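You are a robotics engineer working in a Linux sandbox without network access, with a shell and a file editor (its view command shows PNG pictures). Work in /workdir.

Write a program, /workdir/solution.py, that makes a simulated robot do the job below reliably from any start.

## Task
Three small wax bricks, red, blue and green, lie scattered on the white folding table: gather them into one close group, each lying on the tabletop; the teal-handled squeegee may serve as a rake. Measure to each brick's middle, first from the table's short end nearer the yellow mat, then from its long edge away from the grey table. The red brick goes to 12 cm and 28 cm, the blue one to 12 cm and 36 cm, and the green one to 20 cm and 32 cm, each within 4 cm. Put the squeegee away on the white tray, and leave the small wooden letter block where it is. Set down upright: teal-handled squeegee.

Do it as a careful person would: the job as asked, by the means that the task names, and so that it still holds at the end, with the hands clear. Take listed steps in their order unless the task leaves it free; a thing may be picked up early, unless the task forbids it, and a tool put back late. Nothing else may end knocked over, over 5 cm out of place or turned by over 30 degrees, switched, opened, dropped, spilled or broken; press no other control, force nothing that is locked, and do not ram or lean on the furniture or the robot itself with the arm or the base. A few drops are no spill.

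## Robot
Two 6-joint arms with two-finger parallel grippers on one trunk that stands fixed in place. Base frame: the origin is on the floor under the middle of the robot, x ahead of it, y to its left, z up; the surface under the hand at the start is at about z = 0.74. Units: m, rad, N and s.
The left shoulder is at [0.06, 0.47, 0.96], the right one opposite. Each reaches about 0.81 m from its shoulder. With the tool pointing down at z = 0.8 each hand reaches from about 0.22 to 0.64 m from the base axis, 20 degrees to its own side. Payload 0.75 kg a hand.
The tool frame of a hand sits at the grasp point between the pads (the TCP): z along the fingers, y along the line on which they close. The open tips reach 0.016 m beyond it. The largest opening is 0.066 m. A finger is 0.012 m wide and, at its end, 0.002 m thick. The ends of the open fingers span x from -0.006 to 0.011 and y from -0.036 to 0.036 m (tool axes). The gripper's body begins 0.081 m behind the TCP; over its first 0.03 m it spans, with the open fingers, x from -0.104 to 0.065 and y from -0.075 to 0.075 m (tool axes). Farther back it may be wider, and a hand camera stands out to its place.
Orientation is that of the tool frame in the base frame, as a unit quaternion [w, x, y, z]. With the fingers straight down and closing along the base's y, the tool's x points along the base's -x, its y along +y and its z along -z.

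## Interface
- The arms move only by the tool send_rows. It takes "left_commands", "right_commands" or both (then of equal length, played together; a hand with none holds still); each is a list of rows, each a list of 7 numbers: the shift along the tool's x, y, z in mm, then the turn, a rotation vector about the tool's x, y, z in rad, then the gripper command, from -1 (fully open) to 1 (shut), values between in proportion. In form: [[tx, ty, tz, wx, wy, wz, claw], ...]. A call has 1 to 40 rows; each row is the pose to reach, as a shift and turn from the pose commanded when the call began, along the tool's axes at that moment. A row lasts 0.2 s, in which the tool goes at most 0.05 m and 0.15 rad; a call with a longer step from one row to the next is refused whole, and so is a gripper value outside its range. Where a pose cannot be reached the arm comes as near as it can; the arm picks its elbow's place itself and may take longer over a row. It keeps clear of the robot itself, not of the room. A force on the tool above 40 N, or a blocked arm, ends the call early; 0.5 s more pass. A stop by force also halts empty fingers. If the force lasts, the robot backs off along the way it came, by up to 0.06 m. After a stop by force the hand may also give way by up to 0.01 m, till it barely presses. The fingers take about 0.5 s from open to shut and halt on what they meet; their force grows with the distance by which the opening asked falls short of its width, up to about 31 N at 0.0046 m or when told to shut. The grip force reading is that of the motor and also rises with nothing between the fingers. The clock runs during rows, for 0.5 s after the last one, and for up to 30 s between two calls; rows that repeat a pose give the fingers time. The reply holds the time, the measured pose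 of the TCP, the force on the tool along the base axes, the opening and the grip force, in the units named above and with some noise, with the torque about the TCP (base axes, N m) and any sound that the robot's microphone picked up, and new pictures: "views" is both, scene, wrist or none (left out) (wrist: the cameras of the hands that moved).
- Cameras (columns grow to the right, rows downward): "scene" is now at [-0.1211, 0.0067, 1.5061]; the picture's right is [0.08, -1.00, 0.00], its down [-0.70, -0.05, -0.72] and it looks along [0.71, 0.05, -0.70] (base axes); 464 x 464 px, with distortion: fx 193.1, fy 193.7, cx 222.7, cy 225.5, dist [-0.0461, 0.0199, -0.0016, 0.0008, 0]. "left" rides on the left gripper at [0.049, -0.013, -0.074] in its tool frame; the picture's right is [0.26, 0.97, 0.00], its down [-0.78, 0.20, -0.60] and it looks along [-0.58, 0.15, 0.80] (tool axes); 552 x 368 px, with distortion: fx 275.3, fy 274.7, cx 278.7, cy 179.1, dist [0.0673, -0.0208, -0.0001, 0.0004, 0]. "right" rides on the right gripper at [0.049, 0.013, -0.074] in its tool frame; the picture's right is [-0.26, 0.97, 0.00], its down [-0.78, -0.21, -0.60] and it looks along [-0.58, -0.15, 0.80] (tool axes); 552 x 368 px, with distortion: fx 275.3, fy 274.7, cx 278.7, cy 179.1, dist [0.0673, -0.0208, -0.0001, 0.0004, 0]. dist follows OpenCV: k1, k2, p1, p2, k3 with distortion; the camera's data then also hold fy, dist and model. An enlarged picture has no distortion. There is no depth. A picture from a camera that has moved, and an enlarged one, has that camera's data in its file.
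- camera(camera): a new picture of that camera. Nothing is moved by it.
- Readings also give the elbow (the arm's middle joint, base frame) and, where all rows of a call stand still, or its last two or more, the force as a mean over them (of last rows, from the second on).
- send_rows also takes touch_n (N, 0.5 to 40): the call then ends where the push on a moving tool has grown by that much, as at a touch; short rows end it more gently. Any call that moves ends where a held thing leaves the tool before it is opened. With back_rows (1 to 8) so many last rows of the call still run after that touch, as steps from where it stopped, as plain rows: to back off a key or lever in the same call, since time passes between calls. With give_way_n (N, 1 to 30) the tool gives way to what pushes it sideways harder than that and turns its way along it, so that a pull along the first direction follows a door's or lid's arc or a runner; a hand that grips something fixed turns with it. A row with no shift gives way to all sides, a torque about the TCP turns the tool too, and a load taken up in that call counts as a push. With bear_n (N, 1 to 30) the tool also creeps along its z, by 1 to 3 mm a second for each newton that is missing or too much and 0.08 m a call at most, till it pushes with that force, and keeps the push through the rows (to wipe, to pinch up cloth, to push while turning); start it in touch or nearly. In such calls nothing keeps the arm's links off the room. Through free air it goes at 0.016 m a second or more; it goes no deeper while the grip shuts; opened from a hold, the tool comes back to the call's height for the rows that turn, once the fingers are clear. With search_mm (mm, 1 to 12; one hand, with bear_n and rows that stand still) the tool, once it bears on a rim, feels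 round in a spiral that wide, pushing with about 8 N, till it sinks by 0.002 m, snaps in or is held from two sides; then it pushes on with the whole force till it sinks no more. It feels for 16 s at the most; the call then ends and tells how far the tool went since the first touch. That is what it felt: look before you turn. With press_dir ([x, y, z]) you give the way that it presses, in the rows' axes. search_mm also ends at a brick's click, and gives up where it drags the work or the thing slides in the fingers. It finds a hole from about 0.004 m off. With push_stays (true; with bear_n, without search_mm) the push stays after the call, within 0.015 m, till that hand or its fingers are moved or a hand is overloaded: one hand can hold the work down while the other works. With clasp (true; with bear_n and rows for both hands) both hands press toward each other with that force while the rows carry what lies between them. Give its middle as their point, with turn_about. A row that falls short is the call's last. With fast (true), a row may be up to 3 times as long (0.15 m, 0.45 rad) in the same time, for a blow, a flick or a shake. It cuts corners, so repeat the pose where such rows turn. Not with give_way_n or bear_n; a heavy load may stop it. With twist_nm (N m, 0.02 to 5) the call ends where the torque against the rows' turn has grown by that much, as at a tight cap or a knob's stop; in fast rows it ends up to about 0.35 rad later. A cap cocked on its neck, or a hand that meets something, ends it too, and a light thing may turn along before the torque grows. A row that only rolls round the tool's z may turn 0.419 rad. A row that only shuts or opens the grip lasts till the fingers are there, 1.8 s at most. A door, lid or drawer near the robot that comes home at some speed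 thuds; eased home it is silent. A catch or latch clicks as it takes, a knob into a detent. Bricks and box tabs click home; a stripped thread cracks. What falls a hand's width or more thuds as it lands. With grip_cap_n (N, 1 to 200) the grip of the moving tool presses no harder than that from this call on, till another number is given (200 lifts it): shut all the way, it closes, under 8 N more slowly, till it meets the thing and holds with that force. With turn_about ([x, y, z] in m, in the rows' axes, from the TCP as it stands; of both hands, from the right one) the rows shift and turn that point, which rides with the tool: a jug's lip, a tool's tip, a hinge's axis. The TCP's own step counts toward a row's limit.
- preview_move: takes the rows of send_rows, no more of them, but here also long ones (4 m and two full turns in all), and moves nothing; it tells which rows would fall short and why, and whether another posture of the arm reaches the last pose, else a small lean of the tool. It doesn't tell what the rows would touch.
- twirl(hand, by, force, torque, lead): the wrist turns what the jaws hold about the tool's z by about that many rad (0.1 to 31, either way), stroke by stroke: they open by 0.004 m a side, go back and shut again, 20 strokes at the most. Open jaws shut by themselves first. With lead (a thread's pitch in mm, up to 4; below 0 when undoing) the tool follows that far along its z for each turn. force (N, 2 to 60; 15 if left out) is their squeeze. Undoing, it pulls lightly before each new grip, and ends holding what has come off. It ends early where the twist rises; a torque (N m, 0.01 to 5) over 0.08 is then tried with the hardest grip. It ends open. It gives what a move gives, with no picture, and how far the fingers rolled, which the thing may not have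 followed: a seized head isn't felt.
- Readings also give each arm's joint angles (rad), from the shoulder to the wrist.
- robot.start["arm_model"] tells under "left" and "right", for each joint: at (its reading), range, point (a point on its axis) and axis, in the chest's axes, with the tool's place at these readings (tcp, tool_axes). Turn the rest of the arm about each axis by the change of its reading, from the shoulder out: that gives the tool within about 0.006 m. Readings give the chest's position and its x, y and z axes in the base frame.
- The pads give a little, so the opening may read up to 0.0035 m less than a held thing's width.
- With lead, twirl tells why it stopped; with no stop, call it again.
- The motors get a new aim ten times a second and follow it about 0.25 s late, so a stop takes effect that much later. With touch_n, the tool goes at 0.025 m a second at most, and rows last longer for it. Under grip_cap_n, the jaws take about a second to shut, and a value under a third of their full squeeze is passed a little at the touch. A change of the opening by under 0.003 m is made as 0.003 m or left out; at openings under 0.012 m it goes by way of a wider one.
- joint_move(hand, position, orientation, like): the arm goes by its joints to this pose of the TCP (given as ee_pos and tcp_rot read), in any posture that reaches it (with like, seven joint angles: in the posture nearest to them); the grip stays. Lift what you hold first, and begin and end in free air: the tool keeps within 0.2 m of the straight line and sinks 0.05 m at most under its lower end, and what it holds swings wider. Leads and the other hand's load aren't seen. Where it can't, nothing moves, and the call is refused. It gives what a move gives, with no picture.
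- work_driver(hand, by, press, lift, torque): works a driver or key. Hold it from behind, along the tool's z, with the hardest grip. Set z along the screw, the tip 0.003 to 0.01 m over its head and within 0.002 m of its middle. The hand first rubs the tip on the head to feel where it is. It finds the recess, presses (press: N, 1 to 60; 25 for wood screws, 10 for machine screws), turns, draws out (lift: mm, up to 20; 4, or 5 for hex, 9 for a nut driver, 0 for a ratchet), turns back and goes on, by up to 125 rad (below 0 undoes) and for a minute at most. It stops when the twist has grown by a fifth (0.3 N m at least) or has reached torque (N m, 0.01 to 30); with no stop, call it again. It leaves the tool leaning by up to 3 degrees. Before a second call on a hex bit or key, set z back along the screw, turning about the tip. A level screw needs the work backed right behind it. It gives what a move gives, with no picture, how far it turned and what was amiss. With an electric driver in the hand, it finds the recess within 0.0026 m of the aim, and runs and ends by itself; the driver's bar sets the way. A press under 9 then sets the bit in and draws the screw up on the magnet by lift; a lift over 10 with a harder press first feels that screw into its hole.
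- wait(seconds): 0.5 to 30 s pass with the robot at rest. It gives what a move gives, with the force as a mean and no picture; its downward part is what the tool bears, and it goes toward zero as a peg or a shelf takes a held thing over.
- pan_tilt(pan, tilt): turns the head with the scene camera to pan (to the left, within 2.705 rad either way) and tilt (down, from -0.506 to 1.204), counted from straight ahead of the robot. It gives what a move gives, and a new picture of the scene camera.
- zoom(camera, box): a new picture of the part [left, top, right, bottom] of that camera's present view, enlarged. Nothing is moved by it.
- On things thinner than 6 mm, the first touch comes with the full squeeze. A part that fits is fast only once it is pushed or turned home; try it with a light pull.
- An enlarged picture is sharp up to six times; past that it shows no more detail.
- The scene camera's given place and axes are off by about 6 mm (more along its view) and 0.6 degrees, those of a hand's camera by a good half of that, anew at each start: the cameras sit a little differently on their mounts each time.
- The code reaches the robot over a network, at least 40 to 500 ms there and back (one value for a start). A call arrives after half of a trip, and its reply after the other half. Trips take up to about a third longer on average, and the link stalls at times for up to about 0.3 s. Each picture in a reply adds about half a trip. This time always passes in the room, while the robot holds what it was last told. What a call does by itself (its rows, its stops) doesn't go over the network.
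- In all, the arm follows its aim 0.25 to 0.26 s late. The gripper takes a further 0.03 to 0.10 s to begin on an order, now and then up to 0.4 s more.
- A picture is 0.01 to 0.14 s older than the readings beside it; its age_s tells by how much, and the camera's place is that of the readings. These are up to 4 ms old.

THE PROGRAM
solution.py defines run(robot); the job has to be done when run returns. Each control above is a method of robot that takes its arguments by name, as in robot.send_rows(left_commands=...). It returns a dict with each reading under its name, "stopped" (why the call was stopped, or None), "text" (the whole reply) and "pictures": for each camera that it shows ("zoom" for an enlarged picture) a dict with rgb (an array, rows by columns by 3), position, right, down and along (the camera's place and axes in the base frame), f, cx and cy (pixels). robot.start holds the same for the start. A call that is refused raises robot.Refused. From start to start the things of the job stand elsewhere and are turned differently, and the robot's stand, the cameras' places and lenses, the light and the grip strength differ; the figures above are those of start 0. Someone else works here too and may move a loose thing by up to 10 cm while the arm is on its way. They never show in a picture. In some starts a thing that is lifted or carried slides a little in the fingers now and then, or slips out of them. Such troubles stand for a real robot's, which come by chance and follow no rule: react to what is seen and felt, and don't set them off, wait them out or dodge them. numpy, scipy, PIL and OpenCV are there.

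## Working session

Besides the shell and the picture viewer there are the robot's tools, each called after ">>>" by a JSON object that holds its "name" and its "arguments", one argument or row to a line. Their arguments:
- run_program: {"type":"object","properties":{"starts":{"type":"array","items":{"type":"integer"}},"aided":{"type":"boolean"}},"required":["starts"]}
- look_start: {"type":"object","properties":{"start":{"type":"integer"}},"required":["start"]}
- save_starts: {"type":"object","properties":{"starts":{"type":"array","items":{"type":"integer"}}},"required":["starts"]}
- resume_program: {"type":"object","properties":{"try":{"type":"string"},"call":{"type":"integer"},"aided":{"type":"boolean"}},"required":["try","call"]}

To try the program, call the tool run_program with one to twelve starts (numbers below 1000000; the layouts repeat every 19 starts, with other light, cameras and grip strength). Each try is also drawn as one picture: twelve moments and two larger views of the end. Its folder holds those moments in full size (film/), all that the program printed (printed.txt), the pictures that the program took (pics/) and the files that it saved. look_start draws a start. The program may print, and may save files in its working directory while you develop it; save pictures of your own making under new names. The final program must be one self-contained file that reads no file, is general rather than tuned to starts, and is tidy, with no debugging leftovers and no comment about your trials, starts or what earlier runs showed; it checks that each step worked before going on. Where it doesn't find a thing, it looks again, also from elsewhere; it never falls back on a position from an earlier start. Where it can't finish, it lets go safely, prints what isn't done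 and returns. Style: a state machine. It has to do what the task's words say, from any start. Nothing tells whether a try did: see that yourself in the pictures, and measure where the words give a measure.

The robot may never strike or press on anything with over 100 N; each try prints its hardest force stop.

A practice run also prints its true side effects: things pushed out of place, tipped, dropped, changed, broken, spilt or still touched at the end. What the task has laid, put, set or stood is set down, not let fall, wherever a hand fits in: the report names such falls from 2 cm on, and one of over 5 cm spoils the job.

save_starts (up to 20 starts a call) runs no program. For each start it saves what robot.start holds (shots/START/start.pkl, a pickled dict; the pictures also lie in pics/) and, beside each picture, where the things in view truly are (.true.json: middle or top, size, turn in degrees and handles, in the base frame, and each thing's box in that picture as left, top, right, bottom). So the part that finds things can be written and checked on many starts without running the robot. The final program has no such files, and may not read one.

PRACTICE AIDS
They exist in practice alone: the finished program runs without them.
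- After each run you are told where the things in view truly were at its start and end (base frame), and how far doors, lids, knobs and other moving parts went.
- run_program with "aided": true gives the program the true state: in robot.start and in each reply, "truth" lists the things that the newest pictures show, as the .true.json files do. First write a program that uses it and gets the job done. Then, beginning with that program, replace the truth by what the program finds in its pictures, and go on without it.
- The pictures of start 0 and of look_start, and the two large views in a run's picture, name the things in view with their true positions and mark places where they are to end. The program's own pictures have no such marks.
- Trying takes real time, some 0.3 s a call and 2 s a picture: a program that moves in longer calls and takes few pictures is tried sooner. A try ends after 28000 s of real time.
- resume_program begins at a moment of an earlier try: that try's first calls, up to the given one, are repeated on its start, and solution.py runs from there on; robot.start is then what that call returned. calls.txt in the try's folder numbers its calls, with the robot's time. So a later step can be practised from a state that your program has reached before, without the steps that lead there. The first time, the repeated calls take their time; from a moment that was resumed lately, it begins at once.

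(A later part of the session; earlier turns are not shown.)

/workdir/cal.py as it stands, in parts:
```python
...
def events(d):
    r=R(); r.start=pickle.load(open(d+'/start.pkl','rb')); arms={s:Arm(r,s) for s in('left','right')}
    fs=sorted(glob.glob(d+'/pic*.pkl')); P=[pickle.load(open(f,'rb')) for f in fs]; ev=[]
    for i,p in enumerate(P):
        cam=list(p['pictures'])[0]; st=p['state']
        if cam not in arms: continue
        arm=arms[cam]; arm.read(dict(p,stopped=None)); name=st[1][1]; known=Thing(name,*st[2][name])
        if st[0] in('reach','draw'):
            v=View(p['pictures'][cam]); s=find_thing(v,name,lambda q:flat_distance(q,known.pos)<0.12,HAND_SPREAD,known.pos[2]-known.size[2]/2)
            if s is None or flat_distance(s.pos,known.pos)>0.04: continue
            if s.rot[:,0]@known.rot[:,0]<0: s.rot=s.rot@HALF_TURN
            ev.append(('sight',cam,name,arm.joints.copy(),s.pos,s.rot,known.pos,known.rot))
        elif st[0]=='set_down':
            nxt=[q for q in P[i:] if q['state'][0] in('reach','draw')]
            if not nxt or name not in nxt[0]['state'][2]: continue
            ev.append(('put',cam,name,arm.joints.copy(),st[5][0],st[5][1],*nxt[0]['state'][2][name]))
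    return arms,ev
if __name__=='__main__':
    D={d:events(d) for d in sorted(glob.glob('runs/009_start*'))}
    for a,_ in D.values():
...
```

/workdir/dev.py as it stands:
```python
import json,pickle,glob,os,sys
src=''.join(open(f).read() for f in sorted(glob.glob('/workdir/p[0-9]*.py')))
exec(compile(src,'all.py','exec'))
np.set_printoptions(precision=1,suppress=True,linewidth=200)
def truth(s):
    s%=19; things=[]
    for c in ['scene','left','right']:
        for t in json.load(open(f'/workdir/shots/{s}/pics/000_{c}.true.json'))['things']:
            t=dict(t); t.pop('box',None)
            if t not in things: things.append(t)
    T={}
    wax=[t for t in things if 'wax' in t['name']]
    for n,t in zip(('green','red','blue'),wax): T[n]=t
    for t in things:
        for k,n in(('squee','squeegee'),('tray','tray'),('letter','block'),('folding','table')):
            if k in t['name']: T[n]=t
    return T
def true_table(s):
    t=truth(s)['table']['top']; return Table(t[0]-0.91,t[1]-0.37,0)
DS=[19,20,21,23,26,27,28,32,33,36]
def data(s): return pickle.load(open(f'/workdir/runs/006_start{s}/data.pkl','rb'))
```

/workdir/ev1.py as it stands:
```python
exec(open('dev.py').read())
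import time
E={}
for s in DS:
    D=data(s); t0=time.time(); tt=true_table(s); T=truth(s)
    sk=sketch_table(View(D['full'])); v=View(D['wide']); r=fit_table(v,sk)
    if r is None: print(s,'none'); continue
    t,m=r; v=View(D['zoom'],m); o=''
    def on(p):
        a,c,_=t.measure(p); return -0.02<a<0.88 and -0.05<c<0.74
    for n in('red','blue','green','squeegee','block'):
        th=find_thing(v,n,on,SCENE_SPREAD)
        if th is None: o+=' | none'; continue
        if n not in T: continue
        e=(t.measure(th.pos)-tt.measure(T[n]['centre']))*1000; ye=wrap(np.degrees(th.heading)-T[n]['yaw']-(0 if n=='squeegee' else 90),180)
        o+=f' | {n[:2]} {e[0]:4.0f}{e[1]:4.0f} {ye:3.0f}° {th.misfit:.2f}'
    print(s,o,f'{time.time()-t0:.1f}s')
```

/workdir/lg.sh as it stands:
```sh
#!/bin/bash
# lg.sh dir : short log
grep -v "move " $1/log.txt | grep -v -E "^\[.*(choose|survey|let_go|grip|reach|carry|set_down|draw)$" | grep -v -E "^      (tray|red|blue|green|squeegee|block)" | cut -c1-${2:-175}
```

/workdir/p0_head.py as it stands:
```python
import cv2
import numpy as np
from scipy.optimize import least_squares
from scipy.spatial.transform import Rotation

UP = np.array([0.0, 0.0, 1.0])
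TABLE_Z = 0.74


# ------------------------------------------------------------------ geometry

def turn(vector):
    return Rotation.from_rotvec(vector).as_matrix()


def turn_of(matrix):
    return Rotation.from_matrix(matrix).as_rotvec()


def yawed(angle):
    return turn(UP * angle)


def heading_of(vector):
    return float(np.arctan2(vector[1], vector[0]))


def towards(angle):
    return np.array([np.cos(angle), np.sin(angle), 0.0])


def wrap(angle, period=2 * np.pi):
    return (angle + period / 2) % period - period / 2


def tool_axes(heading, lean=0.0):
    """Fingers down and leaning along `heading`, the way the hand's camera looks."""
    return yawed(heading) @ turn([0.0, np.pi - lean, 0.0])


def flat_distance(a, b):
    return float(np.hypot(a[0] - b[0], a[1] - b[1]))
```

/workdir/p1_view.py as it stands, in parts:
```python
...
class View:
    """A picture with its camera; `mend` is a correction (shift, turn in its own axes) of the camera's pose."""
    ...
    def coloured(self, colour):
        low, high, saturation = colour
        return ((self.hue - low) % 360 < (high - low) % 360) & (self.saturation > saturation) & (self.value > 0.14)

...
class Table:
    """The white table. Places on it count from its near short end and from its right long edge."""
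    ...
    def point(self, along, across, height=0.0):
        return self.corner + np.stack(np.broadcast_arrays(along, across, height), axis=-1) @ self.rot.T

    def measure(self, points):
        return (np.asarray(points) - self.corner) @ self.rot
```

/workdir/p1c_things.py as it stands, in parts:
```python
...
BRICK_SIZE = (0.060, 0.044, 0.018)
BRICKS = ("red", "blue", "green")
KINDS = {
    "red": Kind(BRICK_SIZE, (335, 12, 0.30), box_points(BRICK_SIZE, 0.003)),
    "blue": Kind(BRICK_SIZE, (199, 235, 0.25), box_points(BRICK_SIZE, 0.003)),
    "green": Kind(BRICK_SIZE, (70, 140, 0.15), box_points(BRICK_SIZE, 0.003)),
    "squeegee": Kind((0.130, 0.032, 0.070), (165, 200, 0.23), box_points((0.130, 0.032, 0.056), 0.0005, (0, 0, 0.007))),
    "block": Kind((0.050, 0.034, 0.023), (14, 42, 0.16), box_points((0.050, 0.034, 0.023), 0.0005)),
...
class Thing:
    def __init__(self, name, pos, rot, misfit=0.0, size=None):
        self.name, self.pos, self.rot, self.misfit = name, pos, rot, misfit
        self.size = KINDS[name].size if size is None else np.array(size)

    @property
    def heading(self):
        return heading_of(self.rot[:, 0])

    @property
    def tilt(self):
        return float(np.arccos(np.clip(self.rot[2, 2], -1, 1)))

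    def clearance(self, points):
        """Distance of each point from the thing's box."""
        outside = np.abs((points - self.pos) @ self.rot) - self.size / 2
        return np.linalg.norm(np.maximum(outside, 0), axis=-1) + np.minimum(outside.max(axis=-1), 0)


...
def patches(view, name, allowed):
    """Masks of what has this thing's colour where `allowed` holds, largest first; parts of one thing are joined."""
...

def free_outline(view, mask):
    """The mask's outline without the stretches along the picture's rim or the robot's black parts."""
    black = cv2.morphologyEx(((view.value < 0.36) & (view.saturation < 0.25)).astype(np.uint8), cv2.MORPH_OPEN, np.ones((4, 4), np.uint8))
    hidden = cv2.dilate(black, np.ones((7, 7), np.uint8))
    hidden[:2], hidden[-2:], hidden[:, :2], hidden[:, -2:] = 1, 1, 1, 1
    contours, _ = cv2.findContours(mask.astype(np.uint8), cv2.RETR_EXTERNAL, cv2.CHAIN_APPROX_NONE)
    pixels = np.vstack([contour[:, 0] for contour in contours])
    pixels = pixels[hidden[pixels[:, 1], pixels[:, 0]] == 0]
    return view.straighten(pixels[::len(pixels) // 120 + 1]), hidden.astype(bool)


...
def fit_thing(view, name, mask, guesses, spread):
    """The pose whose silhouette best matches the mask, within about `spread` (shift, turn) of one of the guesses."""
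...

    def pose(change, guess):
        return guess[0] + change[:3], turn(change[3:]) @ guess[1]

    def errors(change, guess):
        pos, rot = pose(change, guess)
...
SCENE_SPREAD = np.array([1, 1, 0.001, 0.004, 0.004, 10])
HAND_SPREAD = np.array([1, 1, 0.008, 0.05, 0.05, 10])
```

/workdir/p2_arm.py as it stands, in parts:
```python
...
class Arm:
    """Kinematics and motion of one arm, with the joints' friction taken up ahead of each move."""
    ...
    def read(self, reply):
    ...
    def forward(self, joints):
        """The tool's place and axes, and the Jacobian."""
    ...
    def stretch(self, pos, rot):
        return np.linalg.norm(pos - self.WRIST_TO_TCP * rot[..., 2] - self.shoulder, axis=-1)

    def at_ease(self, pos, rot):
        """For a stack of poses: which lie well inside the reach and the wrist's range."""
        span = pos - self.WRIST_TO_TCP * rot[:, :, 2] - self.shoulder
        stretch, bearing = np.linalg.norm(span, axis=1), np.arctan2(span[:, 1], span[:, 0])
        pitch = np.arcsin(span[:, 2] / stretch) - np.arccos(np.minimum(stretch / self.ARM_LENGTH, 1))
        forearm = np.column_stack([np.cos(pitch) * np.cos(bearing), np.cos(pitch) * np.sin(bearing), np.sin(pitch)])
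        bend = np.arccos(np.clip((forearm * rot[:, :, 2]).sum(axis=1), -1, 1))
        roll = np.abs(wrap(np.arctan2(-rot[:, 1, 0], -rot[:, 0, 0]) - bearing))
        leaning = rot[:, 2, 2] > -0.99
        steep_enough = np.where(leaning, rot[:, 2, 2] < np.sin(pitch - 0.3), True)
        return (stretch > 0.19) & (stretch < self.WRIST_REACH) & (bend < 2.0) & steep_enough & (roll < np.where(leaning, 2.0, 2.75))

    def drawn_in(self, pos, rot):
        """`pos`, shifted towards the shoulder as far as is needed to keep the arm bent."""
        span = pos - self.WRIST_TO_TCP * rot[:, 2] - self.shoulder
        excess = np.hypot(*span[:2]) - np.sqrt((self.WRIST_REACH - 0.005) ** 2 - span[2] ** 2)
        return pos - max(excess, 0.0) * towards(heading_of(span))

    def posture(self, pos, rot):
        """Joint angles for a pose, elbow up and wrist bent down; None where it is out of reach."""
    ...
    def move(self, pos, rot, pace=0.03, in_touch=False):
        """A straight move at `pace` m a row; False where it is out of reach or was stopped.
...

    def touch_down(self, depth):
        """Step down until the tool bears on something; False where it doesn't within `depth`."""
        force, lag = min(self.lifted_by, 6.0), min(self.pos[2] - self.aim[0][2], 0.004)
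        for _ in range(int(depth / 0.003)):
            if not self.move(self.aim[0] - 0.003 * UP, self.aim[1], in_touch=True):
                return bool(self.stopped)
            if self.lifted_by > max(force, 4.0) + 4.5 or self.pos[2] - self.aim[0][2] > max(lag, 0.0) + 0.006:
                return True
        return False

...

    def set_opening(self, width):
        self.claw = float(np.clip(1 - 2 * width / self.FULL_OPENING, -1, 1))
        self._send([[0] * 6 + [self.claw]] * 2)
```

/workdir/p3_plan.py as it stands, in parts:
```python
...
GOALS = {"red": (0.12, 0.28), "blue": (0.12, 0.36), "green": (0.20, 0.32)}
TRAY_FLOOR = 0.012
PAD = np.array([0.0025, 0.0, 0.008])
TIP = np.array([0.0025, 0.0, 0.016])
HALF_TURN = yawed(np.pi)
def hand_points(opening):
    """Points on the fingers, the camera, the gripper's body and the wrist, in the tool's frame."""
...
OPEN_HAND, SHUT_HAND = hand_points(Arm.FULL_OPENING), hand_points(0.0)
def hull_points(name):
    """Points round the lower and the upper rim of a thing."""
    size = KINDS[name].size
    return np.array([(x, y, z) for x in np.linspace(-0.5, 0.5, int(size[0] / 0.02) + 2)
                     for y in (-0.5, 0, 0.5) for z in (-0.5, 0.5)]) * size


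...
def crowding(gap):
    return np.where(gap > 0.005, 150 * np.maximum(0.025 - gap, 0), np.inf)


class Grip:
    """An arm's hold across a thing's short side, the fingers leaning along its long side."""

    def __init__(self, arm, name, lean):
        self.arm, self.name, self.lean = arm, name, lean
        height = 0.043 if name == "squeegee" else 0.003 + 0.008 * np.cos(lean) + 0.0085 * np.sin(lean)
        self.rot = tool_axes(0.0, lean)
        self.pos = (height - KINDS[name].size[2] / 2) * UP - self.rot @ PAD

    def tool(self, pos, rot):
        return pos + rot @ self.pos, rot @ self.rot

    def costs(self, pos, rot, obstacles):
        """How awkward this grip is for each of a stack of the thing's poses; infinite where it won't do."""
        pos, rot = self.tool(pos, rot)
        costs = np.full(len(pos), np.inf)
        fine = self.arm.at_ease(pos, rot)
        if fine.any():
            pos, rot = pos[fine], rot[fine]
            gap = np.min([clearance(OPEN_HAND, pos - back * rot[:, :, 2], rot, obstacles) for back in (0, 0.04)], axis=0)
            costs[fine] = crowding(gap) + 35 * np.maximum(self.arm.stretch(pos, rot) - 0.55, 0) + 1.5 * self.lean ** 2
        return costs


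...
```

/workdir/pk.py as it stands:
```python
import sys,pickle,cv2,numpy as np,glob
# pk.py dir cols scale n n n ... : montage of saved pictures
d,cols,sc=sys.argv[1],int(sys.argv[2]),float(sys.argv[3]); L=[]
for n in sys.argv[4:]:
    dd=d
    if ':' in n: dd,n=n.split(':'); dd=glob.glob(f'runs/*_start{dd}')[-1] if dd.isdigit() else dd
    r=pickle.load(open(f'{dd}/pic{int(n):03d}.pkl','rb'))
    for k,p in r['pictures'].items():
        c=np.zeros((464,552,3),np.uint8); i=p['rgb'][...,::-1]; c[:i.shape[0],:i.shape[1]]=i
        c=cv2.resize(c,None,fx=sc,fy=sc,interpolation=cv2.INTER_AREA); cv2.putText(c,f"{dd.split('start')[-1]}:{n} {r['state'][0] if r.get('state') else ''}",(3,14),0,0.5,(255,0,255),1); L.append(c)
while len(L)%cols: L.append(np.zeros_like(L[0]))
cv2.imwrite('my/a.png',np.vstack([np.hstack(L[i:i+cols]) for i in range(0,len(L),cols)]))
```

```bash
cd /workdir
python3 - <<'EOF'
s=open('p1c_things.py').read()
s=s.replace('''    def pose(change, guess):
        return guess[0] + change[:3], turn(change[3:]) @ guess[1]
''','''    def pose(change, guess):
        level = yawed(heading_of(guess[1][:, 0]))
        return guess[0] + level @ change[:3], turn(level @ change[3:]) @ guess[1]
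''')
s=s.replace('''def free_outline(view, mask):
    """The mask's outline without the stretches along the picture's rim or the robot's black parts."""
    black = cv2.morphologyEx(((view.value < 0.36) & (view.saturation < 0.25)).astype(np.uint8), cv2.MORPH_OPEN, np.ones((4, 4), np.uint8))
    hidden = cv2.dilate(black, np.ones((7, 7), np.uint8))
''','''def free_outline(view, name, mask):
    """The mask's outline without the stretches along the picture's rim, the robot's black parts or other things."""
    covers = (view.value < 0.36) & (view.saturation < 0.25)
    for other in set(BRICKS + ("squeegee",)) - {name}:
        covers |= view.coloured(KINDS[other].colour) & ~mask
    hidden = cv2.dilate(cv2.morphologyEx(covers.astype(np.uint8), cv2.MORPH_OPEN, np.ones((4, 4), np.uint8)), np.ones((7, 7), np.uint8))
''')
s=s.replace("free_outline(view, mask)\n    if len","free_outline(view, name, mask)\n    if len")
s=s.replace('''HAND_SPREAD = np.array([1, 1, 0.008, 0.05, 0.05, 10])
''','''HAND_SPREAD = np.array([1, 1, 0.008, 0.05, 0.05, 10])
HELD_SPREAD = np.array([0.01, 0.002, 0.03, 0.015, 0.15, 0.015])
''')
open('p1c_things.py','w').write(s)
EOF
cat > held.py <<'EOF'
exec(open('dev.py').read())
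import time
class R: pass
for d in sorted(glob.glob('runs/009_start*')):
    r=R(); r.start=pickle.load(open(d+'/start.pkl','rb')); arms={s:Arm(r,s) for s in('left','right')}
    for f in sorted(glob.glob(d+'/pic*.pkl')):
        p=pickle.load(open(f,'rb')); cam=list(p['pictures'])[0]; st=p['state']
        if cam not in arms or st[0]!='set_down' or st[1][1]!='squeegee': continue
        arm=arms[cam]; arm.read(dict(p,stopped=None)); v=View(p['pictures'][cam])
        lean=np.radians(round(np.degrees(np.arccos(-arm.rot[2,2]))/12)*12); g=Grip(arm,'squeegee',lean)
        rot=arm.rot@g.rot.T; pos=arm.pos-rot@g.pos; t0=time.time()
        m=patches(v,'squeegee',lambda q:True)[0]
        t=fit_thing(v,'squeegee',m,[(pos-k*UP,rot) for k in(0,0.015,0.03)],HELD_SPREAD)
        T=[x for x in p['truth'] if 'squee' in x['name']][0]
        print(f[-13:],cam[0],round(np.degrees(lean)),'shift',rot.T@(t.pos-pos)*1000,'turn',np.degrees(turn_of(rot.T@t.rot)),f'mis {t.misfit:.2f} true dz {(T["centre"][2]-pos[2])*1000:.0f} tilt {T["tilt"]}  {time.time()-t0:.1f}s')
EOF
python3 held.py; python3 ev1.py
```

```text
38/pic143.pkl r 12 shift [ 0.7 -3.8 -1.6] turn [-1.1 -1.4  0.4] mis 0.01 true dz 5 tilt 2  0.1s
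38/pic170.pkl l 0 shift [ 1.2 -4.8 -4.3] turn [ 0.2 -0.7  0.1] mis 0.02 true dz -2 tilt 1  0.0s
39/pic326.pkl r 12 shift [  0.1  -0.5 -31.5] turn [-0.2 -1.4 -0.6] mis 0.02 true dz -20 tilt 4  0.1s
39/pic347.pkl l 12 shift [4.6 2.7 2.3] turn [-0.1  0.2  0.1] mis 0.02 true dz 6 tilt 5  0.1s
40/pic142.pkl r 12 shift [ 0.6 -1.2  1.3] turn [ 0.5 -0.2 -0.3] mis 0.02 true dz 5 tilt 2  0.1s
40/pic171.pkl l 12 shift [ 1.6 -3.1  2.2] turn [ 0.5 -1.3 -0.2] mis 0.01 true dz 7 tilt 4  0.0s
42/pic149.pkl r 0 shift [0.7 1.6 1.4] turn [-0.3 -1.  -0. ] mis 0.02 true dz 3 tilt 2  0.0s
42/pic177.pkl l 24 shift [2.8 4.2 3.7] turn [-0.5 -1.3  0.1] mis 0.01 true dz 7 tilt 2  0.0s
43/pic140.pkl r 12 shift [-2.4  1.2 -5.5] turn [ 0.1 -3.7 -0.5] mis 0.01 true dz -1 tilt 3  0.0s
43/pic166.pkl l 24 shift [-0.2 -1.5  3.2] turn [ 0.5 -0.9  0.1] mis 0.02 true dz -4 tilt 3  0.0s
47/pic226.pkl r 24 shift [3.2 0.6 2.2] turn [ 0.3 -0.2  0.2] mis 0.01 true dz 4 tilt 4  0.1s
47/pic281.pkl l 24 shift [  2.2   3.  -37.2] turn [-0.4 -4.4  1.8] mis 0.01 true dz -31 tilt 7  0.0s
47/pic303.pkl l 0 shift [4.2 4.2 2.2] turn [-0.7 -0.4  0.4] mis 0.02 true dz 6 tilt 3  0.0s
19  | re    2  -1   1° 0.14 | bl    3   2   0° 0.14 | gr    2   1   0° 0.17 | sq    1  -1  -0° 0.10 | bl    1  -0   0° 0.05 0.3s
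20  | re    3  -2   0° 0.15 | bl    5   2   0° 0.09 | gr    4  -0   1° 0.17 | sq    3  -1  -1° 0.12 | bl    2  -1  -1° 0.19 0.3s
21  | re    3  -1   1° 0.17 | bl    1   2  -1° 0.14 | gr    2   1  -1° 0.17 | sq    3  -1   1° 0.10 | bl    2   0  -0° 0.17 0.3s
23  | re   -0  -2   0° 0.12 | bl    3  -0  -0° 0.10 | gr    1  -1   1° 0.16 | sq   -0  -3  -0° 0.08 | bl    0  -2  -0° 0.07 0.3s
26 none
27  | re    4  -0   0° 0.13 | bl    3   3   1° 0.12 | gr    4   0   2° 0.19 | sq    4  -1   0° 0.09 | bl    4  -0   0° 0.07 0.3s
28  | re    1  -3   1° 0.11 | bl    1   1   0° 0.09 | gr    1   0  -0° 0.12 | sq    1  -1  -1° 0.09 | bl    3  -2   0° 0.05 0.3s
32  | re    7  -1   3° 0.18 | bl    4   3  -0° 0.10 | gr    6   2   6° 0.26 | sq    5  -2  -0° 0.07 0.3s
33  | re    3   0   1° 0.11 | bl    2   2   0° 0.12 | gr    2   0   2° 0.16 | sq    2  -0  -2° 0.13 | bl    1   0  -1° 0.06 0.3s
36  | re    5   0   0° 0.14 | bl    2   2  -0° 0.10 | gr    3   2   2° 0.19 | sq    3  -0   1° 0.10 | bl    4   1  -0° 0.05 0.3s
```

```bash
cd /workdir && sed -n '/#31[5-9] /,/#334 /p' runs/009_start39/log.txt | cut -c1-140 | head -24; python3 - <<'EOF'
s=open('p3_plan.py').read()
head=s[:s.index("class Grip:")]
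body='''def straining(arm, pos, rot):
    """For a stack of tool poses: the cost of a long reach and of a flat lean."""
    return 35 * np.maximum(arm.stretch(pos, rot) - 0.55, 0) + 1.5 * np.arccos(np.clip(-rot[:, 2, 2], -1, 1)) ** 2


class Grip:
    """An arm's hold across a thing's short side, the fingers leaning along its long side.

    `pos` and `rot` are the tool's pose in the thing's frame."""

    def __init__(self, arm, name, lean):
        self.arm, self.name, self.lean = arm, name, lean
        height = 0.03 + 0.025 * lean if name == "squeegee" else 0.003 + 0.008 * np.cos(lean) + 0.0085 * np.sin(lean)
        self.rot = tool_axes(0.0, lean)
        self.pos = (height - KINDS[name].size[2] / 2) * UP - self.rot @ PAD
        self.key = (name, arm.side, round(lean, 1))

    def tool(self, pos, rot):
        return pos + rot @ self.pos, rot @ self.rot

    def held(self):
        """The pose of the thing in the fingers."""
        rot = self.arm.rot @ self.rot.T
        return self.arm.pos - rot @ self.pos, rot

    def costs(self, pos, rot, obstacles):
        """How awkward this grip is for each of a stack of the thing's poses; infinite where it won't do."""
        pos, rot = self.tool(pos, rot)
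        costs = np.full(len(pos), np.inf)
        fine = self.arm.at_ease(pos, rot)
        if fine.any():
            pos, rot = pos[fine], rot[fine]
            gap = np.min([clearance(OPEN_HAND, pos - back * rot[:, :, 2], rot, obstacles) for back in (0, 0.04)], axis=0)
            costs[fine] = crowding(gap) + straining(self.arm, pos, rot)
        return costs


class Poses:
    """Poses in which a thing might be left, each with a cost."""

    def __init__(self, name, places, headings, costs, obstacles):
        self.pos = np.repeat(np.array(places), len(headings), axis=0)
        self.rot = np.tile(turn(np.outer(headings, UP)), (len(places), 1, 1))
        self.costs = np.ravel(costs) + crowding(clearance(hull_points(name), self.pos, self.rot, obstacles) - 0.004)

    def costs_for(self, grip, obstacles, flipped=False):
        costs, fine = self.costs.copy(), np.isfinite(self.costs)
        costs[fine] += grip.costs(self.pos[fine], self.rot[fine] @ HALF_TURN if flipped else self.rot[fine], obstacles)
        return costs


class Carry:
    """A plan: take `thing` with `grip` and set it down as `target`."""

    def __init__(self, grip, thing, target, final, cost):
        self.grip, self.thing, self.target, self.final, self.cost = grip, thing, target, final, cost
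        self.arm, self.key = grip.arm, grip.key


class Draw:
    """A plan: press the shut fingertips on a brick and slide it over the table by `shift`."""

    LEANS = np.array([tool_axes(0.0, lean) for lean in np.radians(np.arange(8, 61, 2))])
    EDGE = TIP + [0.0085, 0, 0]

    def __init__(self, arm, thing, swing, inward):
        self.arm, self.thing, self.swing = arm, thing, swing
        self.spot = thing.height / 2 * UP - inward * towards(heading_of(thing.pos - arm.shoulder))
        self.key, self.shift, self.cost = (thing.name, arm.side, swing), None, np.inf

    def tool(self, places):
        """For each place of the brick: the tool pose that touches it with the least strain, and that strain."""
        spans = places - self.arm.shoulder
        rot = (turn(np.outer(np.arctan2(spans[:, 1], spans[:, 0]) + self.swing, UP))[:, None] @ self.LEANS).reshape(-1, 3, 3)
        pos = np.repeat(places + self.spot, len(self.LEANS), axis=0) - rot @ self.EDGE
        extra = np.where(self.arm.at_ease(pos, rot), 0, np.where(self.arm.at_ease(pos, rot, strained=True), 3, np.inf))
        costs = straining(self.arm, pos, rot) + extra
        best = costs.reshape(len(places), -1).argmin(axis=1) + len(self.LEANS) * np.arange(len(places))
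        return pos[best], rot[best], costs[best]


class Planner:
    """Chooses the next move for a thing by cost: reach, room for the hand, and the moves still to follow."""

    ANOTHER_MOVE = 1.5

    def __init__(self, arms, table, things):
        self.arms, self.table, self.things = arms, table, things
        self.failures = Counter()
        self.fixtures = [
            Thing("jars", table.point(0.72, Table.WIDTH + 0.265, 0.085), table.rot, size=(1.0, 0.5, 0.18)),
            Thing("robot's plate", np.array([-0.135, 0.0, 0.79]), np.eye(3), size=(0.6, 1.4, 0.09)),
        ]

    def obstacles(self, *without):
        return self.fixtures + [thing for name, thing in self.things.items() if name not in without]

    def over_tray(self, pos):
        tray = self.things.get("tray")
        return tray is not None and tray.clearance(np.r_[pos[:2], tray.pos[2]]) < 0

    def from_edge(self, places):
        measures = self.table.measure(places)
        return np.minimum(measures[..., 0], Table.WIDTH / 2 - np.abs(measures[..., 1] - Table.WIDTH / 2))

    def goal(self, name):
        if name in GOALS:
            return self.table.point(*GOALS[name], BRICK_SIZE[2] / 2)
        return np.r_[self.things["tray"].pos[:2], TABLE_Z + TRAY_FLOOR + KINDS[name].size[2] / 2]

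    def grips(self, name):
        leans = (0, 12, 24, 34) if name == "squeegee" else (0, 15, 25, 35)
        return [Grip(arm, name, np.radians(lean)) for arm in self.arms for lean in leans]

    def goal_poses(self, name, headings=np.arange(24) * np.pi / 12):
        if name == "squeegee":
            askew = np.radians([-33, -20, 0, 20, 33])
            headings = self.things["tray"].heading + np.r_[askew, askew + np.pi]
            return Poses(name, [self.goal(name)], headings, [0, 0.5, 0.8, 0.5, 0] * 2, self.obstacles(name, "tray"))
        shifts = [np.zeros(3)] + [radius * towards(a) for radius in (0.007, 0.014) for a in np.arange(8) * np.pi / 4]
        costs = np.add.outer(150 * np.linalg.norm(shifts, axis=1), 0.1 * np.abs(np.sin(2 * np.array(headings))))
        return Poses(name, self.goal(name) + shifts, headings, costs, self.obstacles(name))

    def free_poses(self, name, places, costs, headings=np.arange(18) * np.pi / 9):
        """Poses on the tabletop that leave the other things and their goals free."""
        inside = self.from_edge(places) > KINDS[name].size[0] / 2 + 0.015
        goals = [Thing(other, self.goal(other), np.eye(3), size=(0.06, 0.06, 0.018)) for other in BRICKS if other != name
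                 and not (other in self.things and flat_distance(self.things[other].pos, self.goal(other)) < 0.04)]
        return Poses(name, places[inside], headings, np.repeat(costs[inside], len(headings)), self.obstacles(name) + goals)

    def poses_round(self, name, middle, radius, step):
        """Free poses within `radius` of `middle`, the nearer the cheaper."""
        offsets = np.arange(-radius, radius + 1e-6, step)
        shifts = np.array([[x, y, 0.0] for x in offsets for y in offsets if np.hypot(x, y) < radius + 1e-6])
        places = np.r_[middle[:2], TABLE_Z + KINDS[name].size[2] / 2] + shifts
        return self.free_poses(name, places, np.linalg.norm(places - self.things[name].pos, axis=1))

    def pick(self, grip):
        """The cost of taking the thing with this grip, and its pose turned the way that suits."""
        thing = self.things[grip.name]
        rots = np.array([thing.rot, thing.rot @ HALF_TURN])
        obstacles = self.obstacles(grip.name, "tray" if self.over_tray(thing.pos) else None)
        costs = grip.costs(np.array([thing.pos] * 2), rots, obstacles)
        costs += 0.1 * (1 - rots[:, :, 0] @ towards(heading_of(thing.pos - grip.arm.shoulder)))
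        return costs.min() + 2 * self.failures[grip.key], Thing(grip.name, thing.pos, rots[costs.argmin()])

    def place(self, grip, poses, rot):
        """The cheapest of `poses` for a thing now turned as `rot`: its cost and the thing set down there."""
        costs = poses.costs_for(grip, self.obstacles(grip.name)) + 0.2 * (1 - poses.rot[:, :, 0] @ rot[:, 0])
        best = costs.argmin()
        return costs[best], Thing(grip.name, poses.pos[best], poses.rot[best])

    def carry(self, name, poses, final):
        best, plan = np.inf, None
        for grip in self.grips(name):
            cost, thing = self.pick(grip)
            if cost < best:
                more, target = self.place(grip, poses, thing.rot)
                if cost + more < best:
                    best, plan = cost + more, Carry(grip, thing, target, final, cost + more)
        return plan

    def onward(self, name, spots):
        """What it costs to carry the thing to its goal from each of `spots`."""
        goals, obstacles = self.goal_poses(name), self.obstacles(name)
        costs = np.full(len(spots.costs), np.inf)
        for grip in self.grips(name):
            last = goals.costs_for(grip, obstacles).min()
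            if np.isfinite(last):
                for flipped in (False, True):
                    costs = np.minimum(costs, last + spots.costs_for(grip, obstacles, flipped))
        return costs + self.ANOTHER_MOVE

    def relay(self, name):
        """A carry to a place between the arms from which another grip gets the thing to its goal."""
        if not any(np.isfinite(self.pick(grip)[0]) for grip in self.grips(name)):
            return None
        spots = self.poses_round(name, np.array([0.4, 0.0]), 0.225, 0.025)
        spots.costs = self.onward(name, spots) + np.linalg.norm(spots.pos - self.goal(name), axis=1)
        return self.carry(name, spots, False)

    def draw(self, name):
        """A slide to the goal, to a place from which a grip gets it there, or at least nearer."""
        thing, goal, obstacles = self.things[name], self.goal(name), self.obstacles(name)
        places = thing.pos + np.array([length * towards(a) for length in np.arange(0.04, 0.25, 0.025) for a in np.arange(24) * np.pi / 12])
        goals, spots = self.goal_poses(name, [thing.heading]), self.free_poses(name, places, np.zeros(len(places)), [thing.heading])
        left_to_go = np.linalg.norm(spots.pos - goal, axis=1)
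        ends = np.vstack([goals.pos, spots.pos])
        shifts = (ends - thing.pos) * [1, 1, 0]
        costs = np.r_[goals.costs, np.minimum(self.onward(name, spots) + left_to_go, 8 + spots.costs + 30 * left_to_go)]
        slides = thing.pos + (shifts[:, None] * np.linspace(0.1, 0.9, 9)[:, None]).reshape(-1, 3)
        gaps = clearance(hull_points(name), np.vstack([thing.pos, slides]), thing.rot[None], obstacles)
        costs += 1 + 3 * np.linalg.norm(shifts, axis=1) + 0.7 * crowding(gaps[1:].reshape(len(ends), -1).min(axis=1) + max(0.01 - gaps[0], 0))
        best = None
        for plan in (Draw(arm, thing, swing, inward) for arm in self.arms for swing in (0, -0.4, 0.4) for inward in (0, 0.013)):
            pos, rot, strain = plan.tool(thing.pos[None])
            if not np.isfinite(strain[0]):
                continue
            own = strain[0] + 60 * np.hypot(*plan.spot[:2]) + 0.5 * abs(plan.swing) + 2 * self.failures[plan.key]
            totals = own + costs + 0.5 * plan.tool(ends)[2]
            for index in np.argsort(totals)[:6]:
                pos, rot, strain = plan.tool(thing.pos + np.outer(np.linspace(0, 1, 8), shifts[index]))
                cost = totals[index] + 0.5 * crowding(clearance(SHUT_HAND, pos, rot, obstacles).min())
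                if cost < plan.cost and np.isfinite(strain).all():
                    plan.shift, plan.cost = shifts[index], cost
            best = plan if plan.cost < (best.cost if best else np.inf) else best
        return best

    def next_move(self, name):
        direct = self.carry(name, self.goal_poses(name), True)
        if direct and direct.cost < 2.0:
            return direct
        slides = name in BRICKS and not self.over_tray(self.things[name].pos)
        return min(filter(None, (direct, self.relay(name), slides and self.draw(name))), key=lambda plan: plan.cost, default=None)

    def aside(self, name, away_from):
        """A carry that only takes a thing out of the way."""
        spots = self.poses_round(name, self.things[name].pos, 0.28, 0.04)
        spots.costs += np.where(np.linalg.norm(spots.pos - away_from, axis=1) > 0.16, 0, np.inf)
        return self.carry(name, spots, False)

    def route(self, grip, start, end):
        """Tool poses by which a held thing goes from `start` to over `end`: low, and round the other things rather than over them."""
        arm, obstacles = grip.arm, self.obstacles(grip.name)
        hull = (hull_points(grip.name) - grip.pos) @ grip.rot
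        points = np.vstack([hand_points(KINDS[grip.name].size[1]), hull])
        postures = [arm.posture(arm.drawn_in(pos, rot), rot) for pos, rot in (start, end)]
        if any(joints is None for joints in postures):
            return None
        shares, corners = np.linspace(0, 1, 21), [0, 4, 16, 20]
        rots = np.array([arm.forward(postures[0] + share * (postures[1] - postures[0]))[1] for share in shares])
        sideways = towards(heading_of(end[0] - start[0]) + np.pi / 2)
        detours = (0.0, 0.04, -0.04, 0.08, -0.08, 0.13, -0.13)
        best, route = np.inf, None
        for lift, first, second in product((0.03, 0.045, 0.06, 0.1, 0.13), detours, detours):
            cost = 25 * lift + 2 * (abs(first) + abs(second))
            if cost > best:
                continue
            turns = start[0] + np.outer(shares[corners], end[0] - start[0]) + np.outer([0, first, second, 0], sideways)
            turns[:, 2] = np.maximum(TABLE_Z + lift - (hull @ end[1][2]).min(), end[0][2] + 0.02)
            turns = np.array([arm.drawn_in(pos, rot) for pos, rot in zip(turns, rots[corners])])
            way = np.column_stack([np.interp(shares, shares[corners], turns[:, axis]) for axis in range(3)])
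            if arm.stretch(way, rots).min() < 0.2 or self.from_edge(turns[1:3]).min() < min(0.04, self.from_edge(turns[[0, 3]]).min()):
                continue
            cost += 300 * max(0.016 - clearance(points, way, rots, obstacles).min(), 0)
            cost += 50 * max(0.012 - clearance(hull, way[2:-2] - 0.03 * UP, rots[2:-2], obstacles).min(), 0)
            if cost < best:
                best, route = cost, list(zip(turns, [start[1], *rots[corners[1:3]], end[1]]))
        return route
'''
open('p3_plan.py','w').write(head+body)

s=open('p0_head.py').read()
s=s.replace("import cv2\n","from collections import Counter\nfrom itertools import product\n\nimport cv2\n")
open('p0_head.py','w').write(s)

s=open('p1c_things.py').read()
s=s.replace('''    def clearance(self, points):''','''    @property
    def height(self):
        return float(np.abs(self.rot[2]) @ self.size)

    def clearance(self, points):''')
open('p1c_things.py','w').write(s)

s=open('p2_arm.py').read()
s=s.replace('''    def at_ease(self, pos, rot):
        """For a stack of poses: which lie well inside the reach and the wrist's range."""
''','''    def at_ease(self, pos, rot, strained=False):
        """For a stack of poses: which lie well inside the reach and the wrist's range (if `strained`, only just)."""
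''')
s=s.replace("np.sin(pitch - 0.3)","np.sin(pitch - 0.3 + 0.1 * strained)")
s=s.replace("        return (stretch > 0.19) & (stretch < self.WRIST_REACH) & (bend < 2.0) & steep_enough & (roll < np.where(leaning, 2.0, 2.75))",
"""        within = (stretch > 0.19) & (stretch < self.WRIST_REACH + 0.012 * strained)
        return within & (bend < 2.0) & steep_enough & (roll < np.where(leaning, 2.0, 2.75))""")
old=s[s.index("    def touch_down("):s.index("    def set_opening(")]
new='''    def touch_down(self, depth, way=-UP):
        """Step along `way` until the tool bears on something; False where it doesn't within `depth`."""
        free = np.clip(self.lifted_by, 4.0, 6.5)
        count = int(np.ceil(depth / 0.003))
        for _ in range(count):
            if not self.move(self.aim[0] + depth / count * way, self.aim[1], in_touch=True):
                return bool(self.stopped)
            if self.lifted_by > free + 4.0 or self.pos[2] - self.aim[0][2] > 0.015:
                return True
        return False

    def settle(self, pos, rot, pace=0.03):
        """Move, and correct once what the soft joints leave over."""
        return self.move(pos, rot, pace) and (np.linalg.norm(self.pos - pos) < 0.005 or self.move(pos, rot, pace))

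'''
s=s.replace(old,new)
open('p2_arm.py','w').write(s)
EOF
cat > evplan.py <<'EOF'
exec(open('dev.py').read())
import time
class R: pass
def world(s):
    T=truth(s); th={}
    for n,t in T.items():
        if n=='table': continue
        th[n]=Thing(n,np.array(t['centre']),yawed(np.radians(t['yaw']+(0 if n=='squeegee' else 90))))
    r=R(); r.start=pickle.load(open(f'shots/{s}/start.pkl','rb'))
    return Planner([Arm(r,'left'),Arm(r,'right')],true_table(s),th)
def simulate(P):
    o=''
    for n in BRICKS+('squeegee',):
        o+=f' |{n[0]}:'
        for k in range(5):
            p=P.next_move(n)
            if p is None: o+=' NONE'; break
            if isinstance(p,Draw):
                rot=p.tool(p.thing.pos[None])[1][0]
                o+=f' d{p.arm.side[0]}{np.degrees(np.arccos(-rot[2,2])):.0f}/{np.linalg.norm(p.shift)*100:.0f}[{p.cost:.1f}]'
                P.things[n]=Thing(n,p.thing.pos+p.shift,p.thing.rot)
            else:
                a=p.grip.tool(p.thing.pos,p.thing.rot); b=p.grip.tool(p.target.pos,p.target.rot); rt=P.route(p.grip,a,b)
                L=rt and sum(flat_distance(x[0],y[0]) for x,y in zip(rt,rt[1:]))-flat_distance(a[0],b[0])
                o+=f' {p.arm.side[0].upper()}{np.degrees(p.grip.lean):.0f}[{p.cost:.1f}]'+(f'^{(rt[0][0][2]-a[0][2])*100:.0f}'+(f'+{L*100:.0f}' if L>.005 else '') if rt else '^NOROUTE')
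                P.things[n]=p.target
            e=flat_distance(P.things[n].pos,P.goal(n))
            if e<0.025:
                o+=f'(off{e*1000:.0f})' if e>.001 else ''; break
    return o
if __name__=='__main__':
  for s in range(19):
    P=world(s); t0=time.time(); print(f'{s:2d}',simulate(P),f'{time.time()-t0:.0f}s')
EOF
python3 evplan.py
```

```text
    #316 sight squeegee [ 0.524 -0.155  0.767] hd 12 tilt 0.9 mis 0.03 off [15.072  6.049 -7.898] up [-0.495  0.75 ]
      #317 move right [ 0.511 -0.156  0.847] ok True err [0.2 1.8 3.7] str 0.518 F [-16.8, -10.8, 1.5] op 0.0657
      #318 move right [ 0.511 -0.156  0.847] ok True err [1.6 1.  1.7] str 0.518 F [-12.1, -8.2, 1.5] op 0.0657
    #319 sight squeegee [ 0.52  -0.152  0.766] hd 12 tilt 2.1 mis 0.02 off [-3.669  2.591 -0.61 ] up [-1.582  1.398]
      #320 move right [ 0.521 -0.152  0.783] ok True err [-0.2 -0.5 -0.8] str 0.521 F [-15.9, -12.9, 3.4] op 0.0657
[571s #320] grip
    opening 0.0319
[572s #321] carry
      #322 move right [ 0.521 -0.15   0.811] ok True err [-2.3 -0.3 -5.5] str 0.524 F [-2.6, -2.4, -8.8] op 0.0327
      #323 move right [ 0.466 -0.075  0.821] ok True err [ 0.3 -2.7  0.3] str 0.533 F [-16.4, -16.1, -0.9] op 0.0323
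      #324 move right [0.41  0.001 0.821] ok True err [ 0.2 -1.4  1.7] str 0.553 F [-15.0, -20.2, 1.2] op 0.0323
[579s #324] set_down
      #327 move right [0.41  0.001 0.801] ok True err [1.5 2.5 9.9] str 0.551 F [6.2, 6.4, 15.1] op 0.0315
      #328 move right [0.41  0.001 0.798] ok True err [ 2.   2.5 12.8] str 0.551 F [-4.0, -6.2, 15.7] op 0.0315
[584s #328] let_go
      #330 move right [0.41  0.001 0.807] ok True err [0.7 1.7 0.9] str 0.552 F [4.7, 5.1, -7.6] op 0.0475
[586s #330] survey
      #331 move right [ 0.408 -0.013  0.886] ok True err [2.9 0.  1.1] str 0.551 F [6.8, 8.3, -5.8] op 0.0475
      #332 move right [ 0.387 -0.044  0.96 ] ok True err [-1.9 -1.2 -2.1] str 0.573 F [-1.7, -1.9, -9.9] op 0.0475
      #333 move right [ 0.34 -0.47  1.02] ok True err [ 0.6  0.5 -3.9] str 0.382 F [14.8, 0.6, 2.1] op 0.0475
      tray [0.43  0.251 0.749] hd 165 tilt 0.0 mis -0.60
      red [ 0.232 -0.05   0.749] hd 163 tilt 0.0 mis 0.04
      blue [0.24  0.026 0.749] hd 18 tilt 0.0 mis 0.04
      green [ 0.319 -0.014  0.749] hd 167 tilt 0.0 mis 0.10
 0  |r: dr8/26[2.2] |b: L25[3.5]^3+1 |g: dl40/22[2.7] |s: R12[4.1]^6 L0[2.1]^6 6s
 1  |r: dr14/4[3.4] R15[0.4]^3+5 |b: L15[3.0]^3+8(off7) |g: dl34/27[2.8] |s: R12[3.0]^3 L24[1.0]^6+2 6s
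 2  |r: dr26/30[3.2] |b: dl32/26[4.0](off7) |g: dr34/16[3.0] |s: R12[3.0]^6 L24[0.8]^6 2s
 3  |r: R15[0.4]^3+2 |b: R15[1.6]^3(off7) |g: dr38/18[3.4](off7) |s: R12[3.1]^6 L24[0.8]^6 1s
 4  |r: R15[0.2]^3 |b: dl44/29[4.5](off7) |g: dr38/16[3.5] |s: R12[11.3]^3 L12[4.2]^6 1s
 5  |r: R15[1.9]^3 |b: dr32/18[3.3](off7) |g: dr28/20[2.4] |s: R12[3.9]^6 L34[1.2]^6 2s
 6  |r: R0[0.1]^3 |b: L35[2.6]^3(off7) |g: R15[0.6]^3 |s: R12[3.0]^6 L24[0.8]^6 2s
 7  |r: R0[0.0]^3 |b: dr16/17[2.7] |g: dr40/26[3.7] |s: R0[2.8]^6 L24[0.9]^6 2s
 8  |r: R15[0.4]^3+6 |b: L35[2.0]^3+3 |g: dr42/30[4.4] |s: R0[2.8]^6 L24[0.8]^6 3s
 9  |r: R0[0.7]^10 |b: dl44/26[5.1](off7) |g: dr44/11[3.3] |s: R24[5.1]^6 L24[1.1]^6+9 1s
10  |r: R15[0.2]^3 |b: dl44/29[4.4](off7) |g: dr38/17[3.6](off7) |s: R0[5.8]^3+3 L24[1.6]^6 1s
11  |r: R15[0.3]^3 |b: L25[2.6]^3(off7) |g: R15[0.4]^3 |s: R0[2.9]^6 L24[0.8]^6 2s
12  |r: R0[0.3]^3 |b: dr44/19[2.6] |g: dr14/13[2.3] |s: R12[2.9]^6 L12[1.0]^6 2s
13  |r: R15[0.3]^3 |b: dl24/7[5.2] L25[2.3]^3+2(off7) |g: dr42/27[3.4] |s: R0[3.3]^3+12 L24[1.0]^6 2s
14  |r: dr24/12[6.5] R25[1.5]^6+5 |b: dl38/19[3.8](off7) |g: dr8/11[2.5] |s: R24[5.9]^6 L24[1.2]^6 2s
15  |r: dr8/19[2.1] |b: L25[5.0]^5 |g: R25[2.0]^3 |s: R0[2.9]^3+3 R24[0.7]^6 2s
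16  |r: R15[0.3]^3 |b: L25[0.8]^3 |g: dr40/16[2.7] |s: R0[4.7]^6 L24[0.7]^6 1s
17  |r: dr8/30[2.0] |b: dr14/15[2.3] |g: R35[3.7]^3 |s: R12[3.0]^6 L24[0.8]^6 5s
18  |r: R0[0.1]^3 |b: dl40/36[5.2] |g: dr38/29[3.7] |s: R0[2.7]^3+2 R24[0.7]^6 2s
```

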